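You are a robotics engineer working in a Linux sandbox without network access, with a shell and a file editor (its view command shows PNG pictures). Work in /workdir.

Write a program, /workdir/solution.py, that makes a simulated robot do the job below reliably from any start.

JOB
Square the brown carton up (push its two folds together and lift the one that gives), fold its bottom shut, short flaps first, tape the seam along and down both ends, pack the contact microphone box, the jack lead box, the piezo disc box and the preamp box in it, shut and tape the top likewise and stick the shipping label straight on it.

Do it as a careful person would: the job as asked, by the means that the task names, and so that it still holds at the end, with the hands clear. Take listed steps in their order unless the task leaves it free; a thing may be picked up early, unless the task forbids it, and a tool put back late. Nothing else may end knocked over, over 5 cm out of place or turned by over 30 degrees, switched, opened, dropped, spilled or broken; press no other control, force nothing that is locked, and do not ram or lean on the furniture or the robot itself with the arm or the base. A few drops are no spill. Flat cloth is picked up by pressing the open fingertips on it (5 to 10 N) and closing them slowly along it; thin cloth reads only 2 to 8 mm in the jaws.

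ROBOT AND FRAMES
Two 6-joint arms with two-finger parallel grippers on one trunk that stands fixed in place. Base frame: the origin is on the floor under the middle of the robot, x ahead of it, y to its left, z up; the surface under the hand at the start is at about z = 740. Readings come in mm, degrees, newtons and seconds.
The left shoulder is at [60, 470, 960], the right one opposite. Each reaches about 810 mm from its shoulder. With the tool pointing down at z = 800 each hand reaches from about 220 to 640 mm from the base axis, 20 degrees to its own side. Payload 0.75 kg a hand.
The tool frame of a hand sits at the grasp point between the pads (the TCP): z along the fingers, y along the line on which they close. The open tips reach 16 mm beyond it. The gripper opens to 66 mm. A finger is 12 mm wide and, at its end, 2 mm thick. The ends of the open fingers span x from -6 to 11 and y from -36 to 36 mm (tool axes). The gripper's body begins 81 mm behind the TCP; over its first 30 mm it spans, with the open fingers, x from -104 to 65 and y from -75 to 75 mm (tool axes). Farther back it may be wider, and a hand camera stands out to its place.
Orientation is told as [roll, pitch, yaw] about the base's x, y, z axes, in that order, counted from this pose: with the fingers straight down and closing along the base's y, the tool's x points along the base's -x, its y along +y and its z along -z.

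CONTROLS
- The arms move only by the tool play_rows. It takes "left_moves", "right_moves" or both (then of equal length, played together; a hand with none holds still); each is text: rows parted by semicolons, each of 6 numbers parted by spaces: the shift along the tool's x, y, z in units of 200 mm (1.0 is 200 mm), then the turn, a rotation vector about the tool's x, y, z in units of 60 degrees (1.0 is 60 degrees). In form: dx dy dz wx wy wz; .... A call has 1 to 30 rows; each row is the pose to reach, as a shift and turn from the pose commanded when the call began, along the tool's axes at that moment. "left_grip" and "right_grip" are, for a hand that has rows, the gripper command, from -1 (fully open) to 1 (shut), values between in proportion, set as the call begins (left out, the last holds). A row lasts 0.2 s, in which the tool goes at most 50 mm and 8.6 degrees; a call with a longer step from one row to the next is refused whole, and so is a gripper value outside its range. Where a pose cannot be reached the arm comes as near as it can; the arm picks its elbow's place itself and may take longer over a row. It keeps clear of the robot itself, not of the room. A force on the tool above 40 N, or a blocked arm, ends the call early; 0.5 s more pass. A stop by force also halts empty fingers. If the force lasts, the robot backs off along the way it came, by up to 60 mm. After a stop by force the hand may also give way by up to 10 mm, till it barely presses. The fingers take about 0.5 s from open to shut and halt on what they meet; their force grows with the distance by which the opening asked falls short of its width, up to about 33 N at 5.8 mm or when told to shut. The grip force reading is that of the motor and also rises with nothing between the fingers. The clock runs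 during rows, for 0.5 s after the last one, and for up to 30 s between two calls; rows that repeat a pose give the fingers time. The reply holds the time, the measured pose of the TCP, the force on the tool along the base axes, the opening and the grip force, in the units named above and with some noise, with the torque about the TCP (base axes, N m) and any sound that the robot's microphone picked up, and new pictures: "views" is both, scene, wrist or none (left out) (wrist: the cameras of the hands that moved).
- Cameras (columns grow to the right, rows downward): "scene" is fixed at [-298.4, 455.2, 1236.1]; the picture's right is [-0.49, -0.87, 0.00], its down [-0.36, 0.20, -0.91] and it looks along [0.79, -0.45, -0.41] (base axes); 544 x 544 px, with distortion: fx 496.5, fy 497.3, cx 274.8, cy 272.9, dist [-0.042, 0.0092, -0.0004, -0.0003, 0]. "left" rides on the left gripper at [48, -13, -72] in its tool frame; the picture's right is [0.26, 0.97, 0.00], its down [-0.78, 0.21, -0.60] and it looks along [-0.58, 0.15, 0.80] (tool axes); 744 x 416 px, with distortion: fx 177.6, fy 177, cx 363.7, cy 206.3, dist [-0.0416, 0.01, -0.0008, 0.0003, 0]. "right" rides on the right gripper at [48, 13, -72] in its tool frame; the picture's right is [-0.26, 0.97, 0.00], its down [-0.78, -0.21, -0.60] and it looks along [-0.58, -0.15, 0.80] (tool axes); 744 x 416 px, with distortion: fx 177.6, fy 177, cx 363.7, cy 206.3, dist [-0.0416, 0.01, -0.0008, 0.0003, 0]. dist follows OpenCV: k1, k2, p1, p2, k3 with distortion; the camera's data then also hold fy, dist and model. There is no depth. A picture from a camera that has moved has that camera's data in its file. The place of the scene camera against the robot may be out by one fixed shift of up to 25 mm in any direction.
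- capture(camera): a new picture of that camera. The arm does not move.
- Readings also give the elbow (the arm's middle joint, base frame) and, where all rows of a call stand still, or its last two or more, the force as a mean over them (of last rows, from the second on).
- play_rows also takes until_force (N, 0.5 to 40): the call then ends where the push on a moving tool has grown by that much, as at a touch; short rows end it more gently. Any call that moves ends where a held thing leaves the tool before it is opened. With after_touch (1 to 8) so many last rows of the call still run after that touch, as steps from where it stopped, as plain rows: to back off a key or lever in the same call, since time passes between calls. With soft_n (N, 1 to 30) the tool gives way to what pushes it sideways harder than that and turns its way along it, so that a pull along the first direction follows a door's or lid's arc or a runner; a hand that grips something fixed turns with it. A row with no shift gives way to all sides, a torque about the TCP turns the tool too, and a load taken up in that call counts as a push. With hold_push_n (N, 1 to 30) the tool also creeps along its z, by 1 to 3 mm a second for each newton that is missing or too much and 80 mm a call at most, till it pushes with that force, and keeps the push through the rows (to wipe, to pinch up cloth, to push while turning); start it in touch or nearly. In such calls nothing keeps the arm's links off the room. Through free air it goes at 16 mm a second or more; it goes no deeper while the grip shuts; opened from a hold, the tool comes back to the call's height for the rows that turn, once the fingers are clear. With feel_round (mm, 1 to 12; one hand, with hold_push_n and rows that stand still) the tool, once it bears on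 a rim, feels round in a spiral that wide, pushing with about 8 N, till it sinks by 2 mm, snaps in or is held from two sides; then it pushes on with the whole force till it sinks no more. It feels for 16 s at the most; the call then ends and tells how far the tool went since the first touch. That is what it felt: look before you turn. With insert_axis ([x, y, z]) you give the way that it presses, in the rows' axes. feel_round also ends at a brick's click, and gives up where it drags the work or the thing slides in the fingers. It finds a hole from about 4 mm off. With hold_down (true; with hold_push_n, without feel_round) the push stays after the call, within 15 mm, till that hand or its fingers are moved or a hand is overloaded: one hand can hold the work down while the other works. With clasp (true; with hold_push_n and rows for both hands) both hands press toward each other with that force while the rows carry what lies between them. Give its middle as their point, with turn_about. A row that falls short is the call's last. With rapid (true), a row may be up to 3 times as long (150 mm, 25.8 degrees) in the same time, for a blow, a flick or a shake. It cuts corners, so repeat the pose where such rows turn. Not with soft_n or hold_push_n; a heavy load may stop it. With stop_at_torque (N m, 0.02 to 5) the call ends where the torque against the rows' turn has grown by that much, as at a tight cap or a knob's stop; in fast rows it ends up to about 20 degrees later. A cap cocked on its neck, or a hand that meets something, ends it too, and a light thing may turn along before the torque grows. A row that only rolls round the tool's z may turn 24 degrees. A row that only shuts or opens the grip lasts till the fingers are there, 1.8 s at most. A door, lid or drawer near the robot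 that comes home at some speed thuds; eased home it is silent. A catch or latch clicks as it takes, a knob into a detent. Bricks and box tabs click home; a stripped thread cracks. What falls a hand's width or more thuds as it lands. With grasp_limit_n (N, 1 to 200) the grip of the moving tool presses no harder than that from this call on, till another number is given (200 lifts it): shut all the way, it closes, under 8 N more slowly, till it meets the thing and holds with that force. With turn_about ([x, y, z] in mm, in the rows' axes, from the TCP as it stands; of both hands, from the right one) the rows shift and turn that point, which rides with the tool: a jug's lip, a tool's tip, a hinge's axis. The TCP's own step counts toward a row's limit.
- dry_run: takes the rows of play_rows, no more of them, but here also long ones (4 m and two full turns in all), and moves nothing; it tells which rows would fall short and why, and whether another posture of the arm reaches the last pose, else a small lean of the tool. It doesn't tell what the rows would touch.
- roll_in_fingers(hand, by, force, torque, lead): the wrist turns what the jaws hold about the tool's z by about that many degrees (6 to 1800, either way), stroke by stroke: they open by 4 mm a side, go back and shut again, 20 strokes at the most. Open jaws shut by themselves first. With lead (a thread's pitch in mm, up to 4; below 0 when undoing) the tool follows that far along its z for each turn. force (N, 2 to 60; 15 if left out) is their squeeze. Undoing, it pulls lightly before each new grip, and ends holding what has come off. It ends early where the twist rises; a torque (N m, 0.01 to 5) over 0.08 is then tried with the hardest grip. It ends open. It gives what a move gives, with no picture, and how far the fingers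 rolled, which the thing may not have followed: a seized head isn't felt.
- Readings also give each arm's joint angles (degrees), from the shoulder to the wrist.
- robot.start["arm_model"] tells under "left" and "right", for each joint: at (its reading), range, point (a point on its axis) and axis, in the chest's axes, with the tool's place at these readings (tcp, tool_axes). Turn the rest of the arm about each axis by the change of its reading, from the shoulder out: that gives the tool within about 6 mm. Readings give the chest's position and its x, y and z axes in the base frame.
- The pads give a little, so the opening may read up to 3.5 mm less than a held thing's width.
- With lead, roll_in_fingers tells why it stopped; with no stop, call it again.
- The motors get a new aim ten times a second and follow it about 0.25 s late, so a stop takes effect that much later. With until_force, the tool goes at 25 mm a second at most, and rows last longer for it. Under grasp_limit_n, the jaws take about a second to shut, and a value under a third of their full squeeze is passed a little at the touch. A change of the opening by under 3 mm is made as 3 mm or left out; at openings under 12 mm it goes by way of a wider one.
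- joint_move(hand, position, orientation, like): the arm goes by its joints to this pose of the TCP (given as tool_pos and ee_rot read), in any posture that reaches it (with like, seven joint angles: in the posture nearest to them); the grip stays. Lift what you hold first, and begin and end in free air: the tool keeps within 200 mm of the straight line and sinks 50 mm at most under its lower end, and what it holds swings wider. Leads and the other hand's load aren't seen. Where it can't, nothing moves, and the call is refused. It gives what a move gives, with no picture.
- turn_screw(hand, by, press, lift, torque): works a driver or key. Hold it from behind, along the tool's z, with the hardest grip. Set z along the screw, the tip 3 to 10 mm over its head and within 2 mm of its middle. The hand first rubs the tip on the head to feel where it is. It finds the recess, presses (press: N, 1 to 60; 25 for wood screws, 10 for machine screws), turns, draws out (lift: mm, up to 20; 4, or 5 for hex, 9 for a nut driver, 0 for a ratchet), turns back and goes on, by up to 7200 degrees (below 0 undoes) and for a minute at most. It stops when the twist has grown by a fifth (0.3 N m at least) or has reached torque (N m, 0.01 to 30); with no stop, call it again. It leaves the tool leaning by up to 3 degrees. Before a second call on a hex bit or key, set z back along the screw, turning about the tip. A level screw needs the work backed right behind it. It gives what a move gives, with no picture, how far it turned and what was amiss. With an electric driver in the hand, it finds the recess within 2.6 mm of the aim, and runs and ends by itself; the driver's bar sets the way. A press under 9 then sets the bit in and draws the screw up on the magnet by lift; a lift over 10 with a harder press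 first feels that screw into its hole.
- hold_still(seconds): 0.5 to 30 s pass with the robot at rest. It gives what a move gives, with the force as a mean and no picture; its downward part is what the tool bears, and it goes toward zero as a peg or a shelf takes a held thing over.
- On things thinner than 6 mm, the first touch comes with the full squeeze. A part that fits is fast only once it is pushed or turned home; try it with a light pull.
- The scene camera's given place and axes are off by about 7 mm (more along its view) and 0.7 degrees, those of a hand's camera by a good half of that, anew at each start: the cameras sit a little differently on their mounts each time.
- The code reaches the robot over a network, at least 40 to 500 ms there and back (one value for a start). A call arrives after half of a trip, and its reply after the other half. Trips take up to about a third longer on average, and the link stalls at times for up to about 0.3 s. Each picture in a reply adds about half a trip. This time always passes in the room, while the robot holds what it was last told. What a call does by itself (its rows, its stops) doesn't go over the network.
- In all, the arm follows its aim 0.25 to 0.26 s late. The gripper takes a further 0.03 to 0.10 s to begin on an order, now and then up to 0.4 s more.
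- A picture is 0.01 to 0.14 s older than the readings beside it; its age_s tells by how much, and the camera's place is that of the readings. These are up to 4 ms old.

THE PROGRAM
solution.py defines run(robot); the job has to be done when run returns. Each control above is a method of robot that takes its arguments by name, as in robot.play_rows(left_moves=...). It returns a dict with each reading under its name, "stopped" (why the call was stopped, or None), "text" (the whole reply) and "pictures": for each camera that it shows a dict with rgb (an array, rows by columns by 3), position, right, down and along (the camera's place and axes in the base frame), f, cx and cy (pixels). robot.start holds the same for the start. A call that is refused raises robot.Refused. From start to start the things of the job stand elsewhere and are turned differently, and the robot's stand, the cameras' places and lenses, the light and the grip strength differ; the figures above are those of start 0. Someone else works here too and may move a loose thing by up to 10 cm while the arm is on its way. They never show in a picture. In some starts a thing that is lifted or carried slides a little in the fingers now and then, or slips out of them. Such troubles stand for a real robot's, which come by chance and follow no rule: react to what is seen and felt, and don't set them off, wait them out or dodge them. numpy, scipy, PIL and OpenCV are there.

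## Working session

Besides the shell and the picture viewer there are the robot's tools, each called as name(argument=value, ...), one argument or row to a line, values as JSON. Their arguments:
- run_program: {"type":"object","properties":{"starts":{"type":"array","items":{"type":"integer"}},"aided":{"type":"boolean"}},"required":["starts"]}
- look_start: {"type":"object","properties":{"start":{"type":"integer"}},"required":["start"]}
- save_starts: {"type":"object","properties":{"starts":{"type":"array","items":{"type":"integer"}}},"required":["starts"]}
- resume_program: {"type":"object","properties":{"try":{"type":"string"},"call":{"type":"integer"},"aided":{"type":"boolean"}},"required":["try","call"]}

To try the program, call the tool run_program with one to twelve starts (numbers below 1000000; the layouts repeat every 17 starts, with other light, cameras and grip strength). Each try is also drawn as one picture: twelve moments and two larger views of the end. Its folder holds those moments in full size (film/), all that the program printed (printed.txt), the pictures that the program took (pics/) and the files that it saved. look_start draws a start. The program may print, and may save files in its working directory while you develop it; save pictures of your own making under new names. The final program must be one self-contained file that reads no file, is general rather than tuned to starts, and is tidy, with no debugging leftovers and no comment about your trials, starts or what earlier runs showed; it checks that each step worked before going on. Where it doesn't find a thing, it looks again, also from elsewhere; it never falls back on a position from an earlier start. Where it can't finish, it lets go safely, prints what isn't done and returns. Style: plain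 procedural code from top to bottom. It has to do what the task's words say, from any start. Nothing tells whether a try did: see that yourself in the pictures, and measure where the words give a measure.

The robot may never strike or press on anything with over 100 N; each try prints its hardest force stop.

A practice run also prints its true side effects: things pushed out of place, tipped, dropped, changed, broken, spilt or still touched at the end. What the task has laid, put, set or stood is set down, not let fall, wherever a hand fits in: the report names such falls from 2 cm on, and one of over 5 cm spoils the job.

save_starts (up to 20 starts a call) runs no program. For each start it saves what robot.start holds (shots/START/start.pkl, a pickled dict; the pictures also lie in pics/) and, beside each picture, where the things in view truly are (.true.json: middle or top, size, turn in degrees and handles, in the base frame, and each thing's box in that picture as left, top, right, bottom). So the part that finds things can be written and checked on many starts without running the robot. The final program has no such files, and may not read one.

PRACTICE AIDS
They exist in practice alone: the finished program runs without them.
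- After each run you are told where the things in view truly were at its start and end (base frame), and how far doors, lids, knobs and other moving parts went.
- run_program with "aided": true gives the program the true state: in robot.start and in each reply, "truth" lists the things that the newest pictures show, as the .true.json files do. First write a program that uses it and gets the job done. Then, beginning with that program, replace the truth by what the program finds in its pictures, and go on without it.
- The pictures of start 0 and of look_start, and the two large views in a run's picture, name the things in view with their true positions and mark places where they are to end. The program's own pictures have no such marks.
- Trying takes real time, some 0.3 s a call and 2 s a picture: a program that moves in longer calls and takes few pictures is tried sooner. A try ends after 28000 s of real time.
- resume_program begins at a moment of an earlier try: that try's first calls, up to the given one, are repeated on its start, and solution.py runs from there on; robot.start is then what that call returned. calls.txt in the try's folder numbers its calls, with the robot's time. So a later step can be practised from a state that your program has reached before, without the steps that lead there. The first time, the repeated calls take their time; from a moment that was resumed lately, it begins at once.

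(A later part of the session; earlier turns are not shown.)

```bash
cd /workdir && wc -l src/*.py && cat src/1base.py src/2arm.py
```

```text
  126 src/1base.py
  254 src/2arm.py
   98 src/3shapes.py
  152 src/4route.py
  226 src/5see.py
  170 src/6find.py
  261 src/7carton.py
  158 src/8tape.py
  172 src/90pack.py
   90 src/91label.py
  188 src/92run.py
  203 src/dbg.py
 2098 total
"""Square up, tape, pack, shut and label the brown carton with two arms.

Lengths are in mm, angles in degrees and forces in N, in the robot's base frame. A pose is (position, axes).
"""
import re

import cv2
import numpy as np
from scipy.spatial import ConvexHull
from scipy.spatial.transform import Rotation, Slerp

HANDS = ("left", "right")
SIDE = {"left": 1.0, "right": -1.0}
TABLE = 740.0
S = {}
WORLD = {}


class Failed(Exception):
    """A step did not work."""


class Dropped(Failed):
    """A thing has slipped out of the hand."""


# ---------------------------------------------------------------- geometry

def V(*a):
    return np.array(a, float)


EX, EY, EZ = np.eye(3)
ZERO = np.zeros(3)


def sind(a):
    return np.sin(np.radians(a))


def cosd(a):
    return np.cos(np.radians(a))


def norm(v):
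    return float(np.linalg.norm(v))


def unit(v):
    return v / norm(v)


def wrap(a, period=360):
    return (a + period / 2) % period - period / 2


def heading(a):
    return V(cosd(a), sind(a), 0)


def bearing(v):
    return np.degrees(np.arctan2(v[1], v[0]))


def level(p, z=0.0):
    return V(p[0], p[1], z)


def spin(vector):
    return Rotation.from_rotvec(vector, degrees=True).as_matrix()


def about_z(a):
    c, s = cosd(a), sind(a)
    return np.array([[c, -s, 0], [s, c, 0], [0, 0, 1]])


def about_y(a):
    c, s = cosd(a), sind(a)
    return np.array([[c, 0, s], [0, 1, 0], [-s, 0, c]])


def frame(z, x_hint):
    z = unit(z)
    x = unit(x_hint - z * (x_hint @ z))
    return np.column_stack([x, np.cross(z, x), z])


def angle_between(A, B):
    return np.degrees(np.arccos(np.clip((np.trace(A.T @ B) - 1) / 2, -1, 1)))


def shifted(pose, by):
    return pose[0] + by, pose[1]


def tip(p, R):
    """The tool pose that puts the fingertips at p."""
    return p - 16 * R[:, 2], R


def between(keys, n):
    """n even steps from each row of keys to the next."""
    keys = np.array(keys, float)
    return [a + (b - a) * t for a, b in zip(keys, keys[1:]) for t in np.arange(1, n + 1) / n]


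def steps(a, b, mm, deg):
    return max(1, int(np.ceil(max(norm(b[0] - a[0]) / mm, angle_between(a[1], b[1]) / deg))))


def line(a, b, shares):
    turns = Slerp([0, 1], Rotation.from_matrix([a[1], b[1]]))(shares).as_matrix()
    return [(a[0] + (b[0] - a[0]) * t, R) for t, R in zip(shares, turns)]


def evenly(n):
    return np.arange(1, n + 1) / n


def eased(n):
    """Shares of a way of n steps, with a gentle start and end."""
    speeds = np.r_[0.4, np.ones(max(n - 1, 1)), 0.5, 0.2]
    return np.minimum(np.cumsum(speeds) / speeds.sum(), 1)


# ---------------------------------------------------------------- the arms

UPPER, FORE, HAND, BEND = 305.9, 300.0, 199.8, 11.31
LIMITS = np.array([[-170, 170], [-100, 68], [18, 174], [-170, 170], [-101, 122], [-169, 169]])
FRICTION = V(0.15, 0.34, 0.35, 0.17, 0.08, 0.18)
FRICTION_PER_NM = V(0, 0.06, 0, 0, 0.65, 0)
SAG_PER_NM = V(0, 0.168, 0.11, 0.62, 0.3, 0)
STIFFNESS = V(1.25, 4.0, 3.4, 1.3, 1.0, 0.3)
DOWNWARD = np.diag([-1.0, 1.0, -1.0])


def shoulder(h):
    return V(60, 470 * SIDE[h], 960)


def chain(h, q):
    """Elbow, wrist, TCP and tool axes for six joint angles."""
    s = -SIDE[h]
    A = about_z(s * q[0])
    elbow = shoulder(h) + UPPER * A @ V(sind(q[1] + BEND), 0, cosd(q[1] + BEND))
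    B = A @ about_y(q[1] + q[2])
    wrist = elbow + FORE * B[:, 2]
    R = B @ about_z(s * q[3]) @ about_y(q[4]) @ about_z(s * q[5])
    return elbow, wrist, wrist + HAND * R[:, 2], R


def fk(h, q):
    return chain(h, q)[2:]


def allowed(h, q):
    motors = q - S["offset"][h]
    return bool(np.all(motors > LIMITS[:, 0]) and np.all(motors < LIMITS[:, 1]))


def branches(h, pose):
    """The joint angles for a pose with the wrist bent either way; none if it is out of reach."""
    p, R = pose
    w, s = p - HAND * R[:, 2] - shoulder(h), -SIDE[h]
    c = (w @ w - UPPER ** 2 - FORE ** 2) / (2 * UPPER * FORE)
    if abs(c) > 1:
        return []
    e = np.degrees(np.arccos(c))
    a = bearing((w[2], norm(w[:2]))) - bearing((UPPER + FORE * c, FORE * sind(e)))
    M = (about_z(bearing(w)) @ about_y(a + e)).T @ R
    q = V(s * bearing(w), a - BEND, e + BEND, s * bearing(M[:, 2]),
          np.degrees(np.arccos(np.clip(M[2, 2], -1, 1))), s * bearing((-M[2, 0], M[2, 1])))
    return [q, wrap(q * V(1, 1, 1, 1, -1, 1) + V(0, 0, 0, 180, 0, 180))]


def ik(h, pose, near):
    """The allowed joint angles for a pose that lie next to `near`, or None."""
    q = min((near + wrap(b - near) for b in branches(h, pose)), key=lambda b: np.abs(b - near).sum(), default=None)
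    return q if q is not None and allowed(h, q) else None


def follow(h, path, q):
    """Joint angles along a path of poses, from q on; None if the arm cannot follow it."""
    plan = []
    for pose in path:
        q = ik(h, pose, q)
        if q is None:
            return None
        plan.append(q)
    return plan


def trace(h, poses):
    """Joint angles along straight moves through the poses, in the handiest posture that serves them all, or None."""
    path = poses[:1] + [pose for a, b in zip(poses, poses[1:]) for pose in line(a, b, evenly(steps(a, b, 25, 8)))]
    plans = filter(None, [follow(h, path, q) for q in branches(h, poses[0])])
    return min(plans, key=lambda plan: np.abs(plan[0] - S["q"][h]).sum() + 2 * abs(plan[0][3]), default=None)


def posture(h, poses):
    return (trace(h, poses) or [None])[0]


def lead(h, q):
    """By how much the command has to run ahead of the soft joints, for friction, weight, load and push."""
    def work(angles):
        elbow, wrist, p, R = chain(h, angles)
        weight = 9.1 * elbow[2] + 11 * wrist[2] + 7.4 * R[2] @ V(-12, 0, 85)
        load, middle = S["load"][h]
        return V(weight, load * (p + R @ middle)[2] + S["push"][h] @ (p + R @ S["contact"][h]))

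    own, outer = (np.array([work(q + d) for d in np.eye(6) * 0.01]) - work(q)).T / 1000 / np.radians(0.01)
    friction = FRICTION + FRICTION_PER_NM * np.abs(own)
    return friction * S["way"][h] + SAG_PER_NM * own + outer / STIFFNESS + S["trim"][h]


def motors(h):
    return np.array(S["last"][h + "_joint angles"], float)[[0, 1, 3, 4, 5, 6]]


def reading(h):
    turns = Rotation.from_euler("xyz", S["last"][h + "_ee_rot"], degrees=True)
    return np.array(S["last"][h + "_tool_pos"], float), turns.as_matrix() @ DOWNWARD


def where(h):
    """The tool's pose, corrected by the calibrated joint offsets."""
    return fk(h, motors(h) + S["offset"][h])


def aim(h):
    return fk(h, S["q"][h])


def opening(h):
    return S["last"][h + "_grip_width"]


def resync(h):
    """Take the measured pose as the commanded one, as the robot does after a stop."""
    S["command"][h], S["q"][h] = reading(h), motors(h) + S["offset"][h]
    S["way"][h], S["trim"][h], S["push"][h] = np.zeros(6), np.zeros(6), ZERO
    S["anchored"][h] = False


def anchor(h):
    """In free air: command the pose outright, so that the relative rows start from a known one."""
    resync(h)
    try:
        S["last"] = S["robot"].joint_move(hand=h, position=list(S["last"][h + "_tool_pos"]),
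                                          orientation=list(S["last"][h + "_ee_rot"]),
                                          like=list(S["last"][h + "_joint angles"]))
        S["anchored"][h] = True
    except S["robot"].Refused:
        pass


def begin(robot):
    S.clear()
    WORLD.clear()
    S.update(robot=robot, last=robot.start, heard="", command={}, q={}, way={}, trim={}, push={}, anchored={},
             seat={}, cast={}, props=[], contact={}, load={}, held={}, grasp={},
             offset={h: np.zeros(6) for h in HANDS}, mount={c: np.zeros(6) for c in HANDS + ("scene",)})
    for h in HANDS:
        empty(h)
        resync(h)


def drive(plans, grips=None, push=None, pace=48, **options):
    """Play plans of joint angles (equal in length), with friction, load and the pushes wanted at each step fed forward.

    A stretched arm goes slowly, since its friction then reads as a great force. Tells whether the plans ran to their end.
    """
    poses, parts = {h: [S["command"][h]] for h in plans}, 1
    for h, plan in plans.items():
        angles = np.array([S["q"][h], *plan])
        for q, forces in zip(plan, push or [S["push"]] * len(plan)):
            S["way"][h] = np.clip(S["way"][h] + (q - S["q"][h]) / 0.15, -1, 1)
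            S["q"][h], S["push"][h] = q, forces[h]
            poses[h].append(fk(h, q - S["offset"][h] + lead(h, q)))
        slow = np.abs(np.diff(angles[:, 1:3], axis=0)).max(axis=1) / np.interp(angles[1:, 2], (52, 100), (1, 8.1))
        parts = np.maximum(parts, np.maximum(np.ceil(slow), [steps(a, b, pace, 8.3) for a, b in zip(poses[h], poses[h][1:])])).astype(int)
    rows = {h: [row for a, b, n in zip(path, path[1:], parts) for row in line(a, b, evenly(n))]
            for h, path in poses.items()}
    options.update({h + "_grip": float(np.clip(1 - width / 33, -1, 1)) for h, width in (grips or {}).items()})
    return send(rows, options)


def send(rows, options):
    """Send the commanded poses in calls of up to 30 rows, and go on where a flap's sliding off a pad has ended a call."""
    count = len(next(iter(rows.values())))
    for part in np.array_split(np.arange(count), np.ceil(count / 30)):
        for h in rows:
            p0, R0 = S["command"][h]
            moves = [np.r_[R0.T @ (p - p0) / 200, Rotation.from_matrix(R0.T @ R).as_rotvec(degrees=True) / 60]
                     for p, R in rows[h][part[0]:part[-1] + 1]]
            options[h + "_moves"] = ";".join(" ".join("%.5f" % v for v in move) for move in moves)
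            S["command"][h] = rows[h][part[-1]]
        reply = S["last"] = S["robot"].play_rows(**options)
        S["heard"] += " ".join(text for text in reply["text"].splitlines() if text.startswith("heard"))
        after_call(rows)  #dbg
        slid = re.search(r"row (\d+) \((\w+) hand\): the held thing left", reply["text"])
        if slid and not len(S["held"][slid[2]]):
            at = part[int(slid[1]) - 1]
            S["command"].update({h: reading(h) for h in rows})
            n = max(steps(reading(h), rows[h][at], 15, 4) for h in rows)
            return send({h: line(reading(h), rows[h][at], evenly(n)) + rows[h][at + 1:] for h in rows}, options)
        if slid or reply["stopped"] or "measured one" in reply["text"]:
            for h in rows:
                resync(h)
            if slid:
                raise Dropped("the %s hand has lost what it held" % slid[2])
            return False
    return True


def play(paths, grips=None, **options):
    """Run paths of tool poses, equal in length."""
    plans = {h: follow(h, path, S["q"][h]) for h, path in paths.items()}
    for h, plan in plans.items():
        if plan is None:
            raise Failed("the %s arm cannot reach %s" % (h, np.round(paths[h][-1][0])))
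    return drive(plans, grips, pace=30, **options)


def go(goals, mm=20, grips=None, **options):
    """Straight moves of one or both hands, by about so many mm a row."""
    shares = eased(max(steps(aim(h), goal, mm, 6) for h, goal in goals.items()))
    return play({h: line(aim(h), goal, shares) for h, goal in goals.items()}, grips, **options)


def stay(hands, rows=3, grips=None, **options):
    return drive({h: [S["q"][h]] * rows for h in hands}, grips, **options)


def grip(hands, width, rows=3, **options):
    return stay(hands, rows, {h: width for h in hands}, **options)


def settle(hands, within=1.5):
    """In free air: trim the commands till the tools stand where they were aimed."""
    for _ in range(3):
        off = [h for h in hands if norm(where(h)[0] - aim(h)[0]) > within]
        if not off:
            break
        for h in off:
            error = np.clip(S["q"][h] - S["offset"][h] - motors(h), -2, 2)
            S["trim"][h] = S["trim"][h] + 0.8 * error
            S["way"][h] = np.where(error * S["way"][h] < -0.15, 0, S["way"][h])
        stay(off, 2)


def correct(h, normal):
    """In contact: trim the command by the error that is left, but for its part along the normal."""
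    p, R = aim(h)
    q = ik(h, (p - normal * (normal @ lag(h)), R), S["q"][h])
    if q is not None:
        S["trim"][h] = S["trim"][h] + 0.7 * np.clip(q - S["offset"][h] - motors(h), -3, 3)


def relax(h):
    """Keep the hand's push, but aim it where it stands, so that it drags nothing aside."""
    q = ik(h, shifted(aim(h), -level(lag(h))), S["q"][h])
    S["q"][h], S["way"][h], S["trim"][h] = S["q"][h] if q is None else q, np.zeros(6), np.zeros(6)
    stay([h])


def touch_point(h):
    """Where the fingertips are, or the working end of what they hold."""
    p, R = where(h)
    return p + R @ S["contact"][h]


def lag(h):
    """The way from there to where they were aimed."""
    p, R = aim(h)
    return p + R @ S["contact"][h] - touch_point(h)
```

```bash
cd /workdir && cat src/7carton.py src/92run.py
```

```text
# ---------------------------------------------------------------- squaring and folding the carton

BENCH = (385.0, -25.0)
PLACE = (383.0, -30.0, 137.0)


def glide(poses, keys, n=6, pushes=None, **options):
    """Move the hands through poses(*key) along the keys; pushes(*key) gives the forces wanted at each key."""
    paths = [poses(*key) for key in between(keys, n)]
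    forces = [pushes(*key) for key in between(keys, n)] if pushes else None
    return play({h: [entry[h] for entry in paths] for h in paths[0]}, push=forces, **options)


def withdraw(hands, by):
    """Let go of any push and move the hands away, and toward their shoulders where the reach demands it."""
    goals = {}
    for h in hands:
        resync(h)
        home = unit(level(shoulder(h) - aim(h)[0]))
        choices = [shifted(aim(h), by + back * home) for back in (0, 10, 25, 50)]
        goals[h] = next((goal for goal in choices if follow(h, line(aim(h), goal, evenly(8)), S["q"][h])), aim(h))
    go(goals, 15)


def paths_of(poses, keys):
    return {h: [poses(*key)[h] for key in keys] for h in poses(*keys[0])}


def headroom(paths, width, *but):
    """How far the hands, without their fingers, keep from the room and the things along the paths; -99 if out of reach."""
    plans, solids = {h: trace(h, path) for h, path in paths.items()}, planes(FIXTURES + things_about(*but))
    if not all(plans.values()):
        return -99
    return min(gaps(balls(h, q, width)[2 * len(FINGER_BALLS):], solids).min() for h, plan in plans.items() for q in plan)


def things_about(*but):
    return S["props"] + [part for name in WORLD if name not in but for part in parts_of(name, WORLD[name])]


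def spread_tube(force):
    """Push the two folds together, lift the right one and, if it gives, swing it well up so that the tube stays open."""
    c = WORLD["carton"]
    u, w, flat = heading(c["phi"]), heading(c["phi"] - 90), c["theta"]
    corner = V(c["x"], c["y"], TABLE) - (LONG - SHORT * cosd(flat)) / 2 * u
    edges = {"left": V(-1.5, 0, 16), "right": V(-5.5, 0, 4)}

    def poses(lane, theta, gap, lift, lean_left, lean_right, *forces):
        left = frame(-u * sind(lean_left) - EZ * cosd(lean_left), u)
        right = frame(u * sind(lean_right) - EZ * cosd(lean_right), -u)
        foot = corner + lane * w + lift * EZ
        return {"left": (foot + (LONG + gap) * u + 10 * sind(lean_left) * EZ - left @ edges["left"], left),
                "right": (foot - (SHORT * cosd(theta) + gap) * u + (7 + SHORT * sind(theta)) * EZ - right @ edges["right"], right)}

    def pushes(*key):
        return {"left": -key[-2] * u - key[-1] * EZ, "right": key[-2] * u}

    def room(lane):
        hands = poses(lane, flat, 5, 0, 25, -2)
        return min(distance_between(finger_parts(pose, 0), things_about("carton")) for pose in hands.values())

    def span():
        return norm(np.subtract(*[where(h)[0] + where(h)[1] @ edges[h] for h in HANDS]))

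    lane = max(range(-36, 37, 6), key=lambda lane: min(room(lane), 10) - abs(lane) / 20)
    log("lane %d room %.0f" % (lane, room(lane)))  #dbg
    down, push, lift, swing_up, back = ([(lane, *key) for key in keys] for keys in (
        [(flat, 5, 70, 25, -2, 0, 0), (flat, 5, 14, 25, -2, 0, 0)],
        [(flat, 5, 0, 25, -2, 0, 2), (flat, 0, 0, 25, -2, 4, 4), (flat, 0, 0, 25, -2, force, 5)],
        [(flat + 4, 0, 0, 25, -2, force, 5), (flat + 10, 0, 0, 25, -2, force, 5), (flat + 24, 0, 0, 25, -2, 0.6 * force, 4)],
        [(48, 0, 0, 27, 3, 5, 3), (66, 0, 0, 30, 8, 2, 2), (44, 0, 0, 27, 3, 0, 0), (22, 0, 0, 25, -2, 0, 0), (22, 6, 10, 25, -2, 0, 0)],
        [(flat, 0, 0, 25, -2, 5, 2), (flat, 3, 0, 25, -2, 0, 0)]))
    if not reach_for("carton", LYING, paths_of(poses, down + push + lift + swing_up), 0):
        return
    glide(poses, down, 5)
    settle(HANDS)
    if glide(poses, down[-1:] + push, 4, pushes) and span() > LONG + SHORT - 8:
        before = span()
        show("pushed %.1f" % before)  #dbg
        if glide(poses, push[-1:] + lift, 5, pushes):
            show("lifted %.1f" % span())  #dbg
            gave = 4 < before - span() < 30
            glide(poses, lift[-1:] + (swing_up if gave else back), 6, pushes)
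            if gave:
                c.update(zip("xy", corner + (LONG - SHORT * cosd(20)) / 2 * u), theta=20)
    withdraw(HANDS, 70 * EZ)


def stand_up():
    """Pinch the upper layer's near flap and swing the tube upright about its far end."""
    c = WORLD["carton"]
    start, height = V(c["x"], c["y"], TABLE) + (DEEP / 2 + FLAP) * heading(c["phi"] - 90), 5 + SHORT * sind(c["theta"])
    end = V(BENCH[0] - 25, np.clip(c["y"], -62, BENCH[1]), TABLE)

    def poses(tilt, lift, back):
        share = (tilt / 90) ** 2
        R = about_z((c["phi"] - 90) * (1 - share))
        flap = R @ about_y(45 + tilt / 2)
        hinge = start + (end - start) * share + lift * EZ + R @ about_y(tilt) @ V(-DEEP - FLAP, 0, height)
        return {"right": (hinge - (FLAP - 8) * flap[:, 0] - back * R[:, 0], frame(flap @ heading(50), flap @ heading(-40)))}

    path = [(0, 10, 20), (0, -38, 20), (0, -38, 0), (0, 0, 0), (20, 6, 0), (45, 10, 0), (70, 14, 0), (90, 14, 0), (90, -2, 0)]
    log("room %.0f" % headroom(paths_of(poses, path), 62, "carton"))  #dbg
    swing({"left": parked("left")})
    if not reach_for("carton", LYING, paths_of(poses, path), 62):
        return
    if glide(poses, path[:3], 5):
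        show("in")  #dbg
        glide(poses, path[2:4], 3, grips={"right": 0})
        stay(["right"])
        show("shut")  #dbg
        if opening("right") > 1 and glide(poses, path[3:], 6):
            show("stood")  #dbg
            c.update(x=end[0] + CARD + SHORT / 2 * sind(c["theta"]), y=end[1], z=TABLE + FLAP + DEEP / 2, phi=90, tilt=90)
    grip(["right"], 40)
    withdraw(["right"], -55 * aim("right")[1][:, 2])


def twist_square(beyond):
    """Hold both short flaps, turn them past square against the creases' spring, and back."""
    c = WORLD["carton"]

    def poses(x, y, phi, theta, lift):
        out = heading(phi + theta - 90)
        return {h: (V(x, y, c["z"] + DEEP / 2 + FLAP - 12 + lift) + SIDE[h] * (104 * heading(phi) + 1.5 * out),
                    frame(-EZ, heading(phi + theta))) for h in HANDS}

    now, (x, y) = (c["x"], c["y"], c["phi"], c["theta"]), BENCH
    keys = [(*now, 36), (*now, 22), (*now, 0), (*now, 10), (x, y, 90, (c["theta"] + 90) / 2, 10), (x, y, 92, 90, 10), (x, y, 95, beyond, 10),
            (x, y, 100, 88, 10), (x, y, 100, 88, -2), (x, y, 100, 88, 40)]
    if not reach_for("carton", UPRIGHT, paths_of(poses, keys), 32):
        return
    glide(poses, keys[:3], 4)
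    grip(HANDS, 0)
    show("pinched")  #dbg
    if min(map(opening, HANDS)) > 1:
        glide(poses, keys[2:7], 8)
        show("twisted")  #dbg
        glide(poses, keys[6:9], 8)
        c.update(x=x, y=y, phi=100, theta=88)
    grip(HANDS, 40)
    go({h: shifted(aim(h), 40 * EZ) for h in HANDS}, 12)


def crease_short_flaps(place, gap):
    """Fold both short flaps in and pinch their creases, so that they stay down; carry the carton to (x, y, phi) by them."""
    c = WORLD["carton"]

    def poses(x, y, phi, lift, left, right, radius, width, lean):
        hands, ahead = {}, heading(phi - 90) * max(radius - 44, 0) / 150
        for h, angle in zip(HANDS, (left, right)):
            out = SIDE[h] * heading(phi)
            hinge = V(x, y, c["z"] + DEEP / 2 - 4 + lift) + LONG / 2 * out
            up, side = EZ * cosd(lean) + out * sind(lean), out * cosd(lean) - EZ * sind(lean)
            hands[h] = tip(on_flap(hinge, out, angle, radius, 4) + width / 2 * side, frame(ahead - up, heading(phi + 90)))
        return hands

    now, rest = (c["x"], c["y"], c["phi"], 0), np.minimum(V(c["upper1"], c["upper3"]) - 12, 60)
    pinch, there = (156, 156, 33, gap, 22), (*place, 0)
    keys = [(*now, *rest, 100, 66, 25), (*now, *rest, 58, 66, 25), (*now, *(rest + 90) / 2, 52, 66, 25), (*now, 90, 90, 46, 66, 25),
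            (*now, 120, 120, 40, 66, 25), (*now, *pinch), (*now[:3], 6, *pinch), (*place, 6, *pinch), (*there, *pinch),
            (*there, 110, 110, 42, 66, 25), (*there, 60, 60, 55, 66, 25), (*there, 45, 45, 85, 66, 25)]
    log("room %.0f" % headroom(paths_of(poses, keys), 66, "carton"))  #dbg
    if not reach_for("carton", UPRIGHT, paths_of(poses, keys), 66):
        return
    glide(poses, keys[:6], 5)
    grip(HANDS, gap, 4)
    show("creased")  #dbg
    glide(poses, keys[5:9], 7)
    grip(HANDS, 66, 2)
    glide(poses, keys[8:], 4)
    c.update(zip(("x", "y", "phi"), place), upper1=95, upper3=95)


def on_flap(hinge, out, angle, radius, above):
    return hinge + radius * (EZ * cosd(angle) - out * sind(angle)) + above * (out * cosd(angle) + EZ * sind(angle))


def carton_top():
    """The middle of the carton's top, the way to its left end and the way to its back."""
    c = WORLD["carton"]
    return V(c["x"], c["y"], c["z"] + DEEP / 2), heading(c["phi"]), heading(c["phi"] - 90)


def shut_long_flaps():
    """Fold the front flap with the right hand and the back flap with the left, which then holds both down.

    The left hand first braces the back flap low down, with about the force that a flap takes. Tells whether they are shut.
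    """
    top, u, v = carton_top()
    force = 5 if abs(WORLD["carton"]["upper2"]) < 18 else 2.5
    right, left = frame(v * sind(42) - EZ * cosd(42), u) @ about_y(17), frame(-EZ * cosd(40) - u * sind(40), u)

    def poses(back, back_radius, front, front_radius, *forces):
        hinge = top + (SHORT + CARD) / 2 * v
        behind = on_flap(hinge, v, back, back_radius, 2) if back > 0 else on_flap(hinge, v, back, FLAP, 2) + (back_radius - FLAP) * EZ
        return {"left": tip(behind + max(back, 0) / 3.6 * u - 33 * v + 3.5 * EZ, left),
                "right": tip(on_flap(top - (SHORT + CARD) / 2 * v, -v, front, front_radius, 4) - max(front, 0) / 5 * u
                             - 33 * (v * cosd(42) + EZ * sind(42)), right)}

    def pushes(*key):
        return {"left": -key[4] * v - key[5] * EZ, "right": key[4] * v - key[6] * EZ}

    back, front = (min(WORLD["carton"][flap], 0) - 8 for flap in ("upper0", "upper2"))
    low, first = 40 - back / 7, min(-max(back, front) / 14, 2.5)
    keys = [(back, 110, front, 115, 0, 0, 0), (back, low, front, 57, 0, 0, 0), (back * 0.6, low, front * 0.6, 57, first, 0, 0),
            (back * 0.3, 42, front * 0.3, 57, first, 0, 0), (0, 41, 0, 57, first, 0, 0),
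            (2, 40, 14, 57, force, 0, 0), (2, 40, 28, 58, force, 0, 2), (2, 40, 45, 56, 0.8 * force, 0, 4),
            (2, 40, 68, 50, 0.35 * force, 0, 5), (0, 40, 90, 45, 0.35 * force, 0, 8), (0, 57, 90, 45, 1, 0, 8),
            (14, 58, 90, 45, force + 1, 0, 8), (28, 59, 90, 45, force + 1, 2, 8), (45, 56, 90, 45, 0.8 * force, 4, 8),
            (68, 50, 90, 45, 2, 7, 8), (90, 44, 90, 45, 0, 10, 8), (90, 44, 90, 45, 0, 16, 0)]
    log("room %.0f" % headroom(paths_of(poses, keys), 66, "carton"))  #dbg
    if not reach_for("carton", UPRIGHT, paths_of(poses, keys), 66):
        return False
    glide(poses, keys[:2], 6)
    for last, key in zip(keys[1:], keys[2:]):
        if not (glide(poses, [last, key], 4, pushes) and catch_up(v)):
            withdraw(["left"], 30 * v + 65 * EZ)
            withdraw(["right"], 70 * (EZ - v))
            return False
        log("   %s lag %s" % (np.round(key[:4]), [np.round(lag(h) @ np.c_[u, v, EZ]).astype(int).tolist() for h in HANDS]) + " " + true_carton({t["name"]: t for t in S["robot"].capture(camera="scene").get("truth") or []}) if S.get("draw") else "")  #dbg
    relax("left")
    go({"right": shifted(aim("right"), 70 * (EZ - v))}, 15)
    show("long")  #dbg
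    c = WORLD["carton"]
    c.update(flaps("upper", 90, 92, 90, 92), theta=90)
    if locate("carton", [snap("right"), snap("scene")], SHUT, 0) and abs(lag("left")[2]) < 8:
        return True
    withdraw(["left"], 50 * EZ + 40 * v)
    return False


def hold_down(pose, force):
    """Set the left fingertips down at the pose and press."""
    path = line(aim("left"), pose, evenly(5)) + [pose] * 3
    play({"left": path}, push=[{"left": -force * share * EZ} for share in (0, 0, 0, 0, 0.15, 0.5, 0.85, 1)])
    correct("left", EZ)


def hold_long_flaps():
    """Hold long flaps that are already shut. Tells whether the carton was in its place."""
    top, u, v = carton_top()
    pose = tip(top + 25 * u + 5 * EZ, frame(-EZ * cosd(40) - u * sind(40), u))
    if not reach_for("carton", SHUT, {"left": [shifted(pose, 40 * EZ), pose]}, 66):
        return False
    hold_down(pose, 16)
    return True


def catch_up(way):
    """Push harder, or less hard, till both hands have got as far along the way as they were aimed. Tells whether they do."""
    for _ in range(5):
        late = [h for h in HANDS if abs(lag(h) @ way) > 5]
        if not late:
            return True
        log("     late %s" % [(h[0], round(lag(h) @ way)) for h in late])  #dbg
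        for h in late:
            correct(h, EZ)
        if not stay(HANDS, 2):
            return False
    return max(abs(lag(h) @ way) for h in HANDS) < 9


# ---------------------------------------------------------------- the job

def prepare():
    calibrate()
    survey()


def open_up():
    """Open the flat carton and stand it on its lower flaps."""
    c = WORLD["carton"]
    for force in (19, 19, 22, 22, 24, 24):
        if c["theta"] < 12:
            spread_tube(force)
            save_state("spread")  #dbg
        if find("carton", LYING)["theta"] >= 12:
            lying = dict(c)
            stand_up()
            if c["tilt"] and look_for("carton", UPRIGHT):
                return
            c.update(lying)
    raise Failed("the carton does not open")


def square_up():
    c, beyond = WORLD["carton"], 141
    for _ in range(5):
        twist_square(beyond)
        if abs(find("carton", UPRIGHT)["theta"] - 90) <= 6:
            return
        if c["theta"] > 70:
            beyond = min(beyond + 90 - c["theta"], 152)
    raise Failed("the carton does not stay square")


def fold_short_flaps():
    gap = 19
    for _ in range(5):
        crease_short_flaps(PLACE, gap)
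        c = find("carton", UPRIGHT)
        least = min(c["upper1"], c["upper3"])
        if least > 91:
            return
        if least > 70:
            gap = max(gap - (97 - least) / 3.5, 12)
    raise Failed("the short flaps do not stay down")


def with_gun(press):
    """Fetch the gun, tape the seam and lay the gun back. Tells whether the tape ran off in one piece."""
    whole = False
    for _ in range(5):
        try:
            if not take_gun():
                continue
            save_state("gun")  #dbg
            if not whole:
                try:
                    whole = tape_seam(press)
                except Dropped:
                    raise
                except Failed as error:
                    print(error)
                    log("  FAILED %s" % error)  #dbg
                    withdraw(["right"], 80 * EZ)
            save_state("taped")  #dbg
            return_gun()
            return whole
        except Dropped:
            log("  DROPPED gun")  #dbg
            release("right", "gun", TABLE + 29)
            grip(["right"], 54)
    raise Failed("the tape gun does not stay in the hand")


def is_shut():
    return min(WORLD["carton"]["upper0"], WORLD["carton"]["upper2"]) > 70


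def in_place():
    """Whether the carton stands where the right arm can take the gun over it."""
    c = WORLD["carton"]
    return norm((c["x"] - PLACE[0], c["y"] - PLACE[1])) < 18 and -2 < c["phi"] - PLACE[2] < 8


def shut_and_tape():
    c = WORLD["carton"]
    for press in (7.5, 7.5, 8, 8.5, 8.5, 9, 9.5):
        if not in_place() and min(c["upper0"], c["upper2"]) > -20:
            cradle((*PLACE[:2], PLACE[2] + 2), False)
            find("carton", NEARLY_SHUT)
        whole = False
        if hold_long_flaps() if is_shut() else shut_long_flaps():
            save_state("shut")  #dbg
            whole = with_gun(press)
            withdraw(["left"], 50 * EZ + 40 * carton_top()[2])
        find("carton", NEARLY_SHUT)
        if whole and is_shut() and tails_show():
            c.update(flaps("upper", 90, 92, 90, 92))
            return
    raise Failed("the seam is not taped")


def turn_upright():
    """Turn the carton onto its taped bottom and spread its long flaps."""
    c = WORLD["carton"]
    for _ in range(4):
        before = dict(c)
        cradle((380, -12, 82), True)
        if c["lower1"] and look_for("carton", UPRIGHT):
            break
        c.update(before)
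        find("carton", SHUT)
    else:
        raise Failed("the carton is not turned over")
    save_state("flipped")  #dbg
    for _ in range(4):
        spread_long_flaps(PLACE)
        find("carton", UPRIGHT)
        if max(c["upper0"], c["upper2"]) < -36:
            return
    raise Failed("the long flaps are in the way")


def pack():
    swing({"left": parked("left")})
    turn_to({"right": (middle_of("carton") + 40 * EZ, 330, 0, 45)})
    for name, size in BOXES.items():
        for _ in range(5):
            try:
                if pick_box(name) and put_box(name):
                    break
            except Dropped:
                log("  DROPPED %s" % name); show("", ["left"])  #dbg
                release("left", name, TABLE + 6 + size[2] / 2)
                grip(["left"], 66)
        else:
            raise Failed("the %s is not packed" % name)
        save_state(name[:3])  #dbg
    find("carton", UPRIGHT)


def stick_label():
    find("carton", SHUT)
    lay_label(pick_label())
    press_label()
    label = find("label", FLAT)
    if abs(wrap(label["phi"] - WORLD["carton"]["phi"], 180)) > 5:
        raise Failed("the label is not straight")


def let_go():
    """Take the hands clear of the work, and lay the gun back if it is still held."""
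    withdraw(HANDS, 40 * EZ)
    if "rest" in S and "gun" not in WORLD:
        return_gun()
    swing({h: parked(h) for h in HANDS})


JOB = (("finding the things", prepare), ("opening the carton", open_up), ("squaring it up", square_up),
       ("folding the bottom's short flaps", fold_short_flaps), ("shutting and taping the bottom", shut_and_tape),
       ("turning the carton over", turn_upright), ("packing the boxes", pack),
       ("folding the top's short flaps", fold_short_flaps), ("shutting and taping the top", shut_and_tape),
       ("sticking the label on", stick_label))


def run(robot):
    begin(robot)
    work(0)  #dbg


def work(first):  #dbg
    for i, (what, step) in enumerate(JOB):
        if i < first: continue  #dbg
        save_state("s%d" % i)  #dbg
        try:
            step()
        except (Failed, S["robot"].Refused) as error:
            log("FAILED in %s: %s" % (what, error))  #dbg
            print("Stopped, because %s. Not done: %s." % (error, "; ".join(what for what, step in JOB[i:])))
            break
    else:
        print("The carton is packed, taped and labelled.")
    try:
        let_go()
    except (Failed, S["robot"].Refused) as error:
        print("The hands are not clear, because %s." % error)
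```

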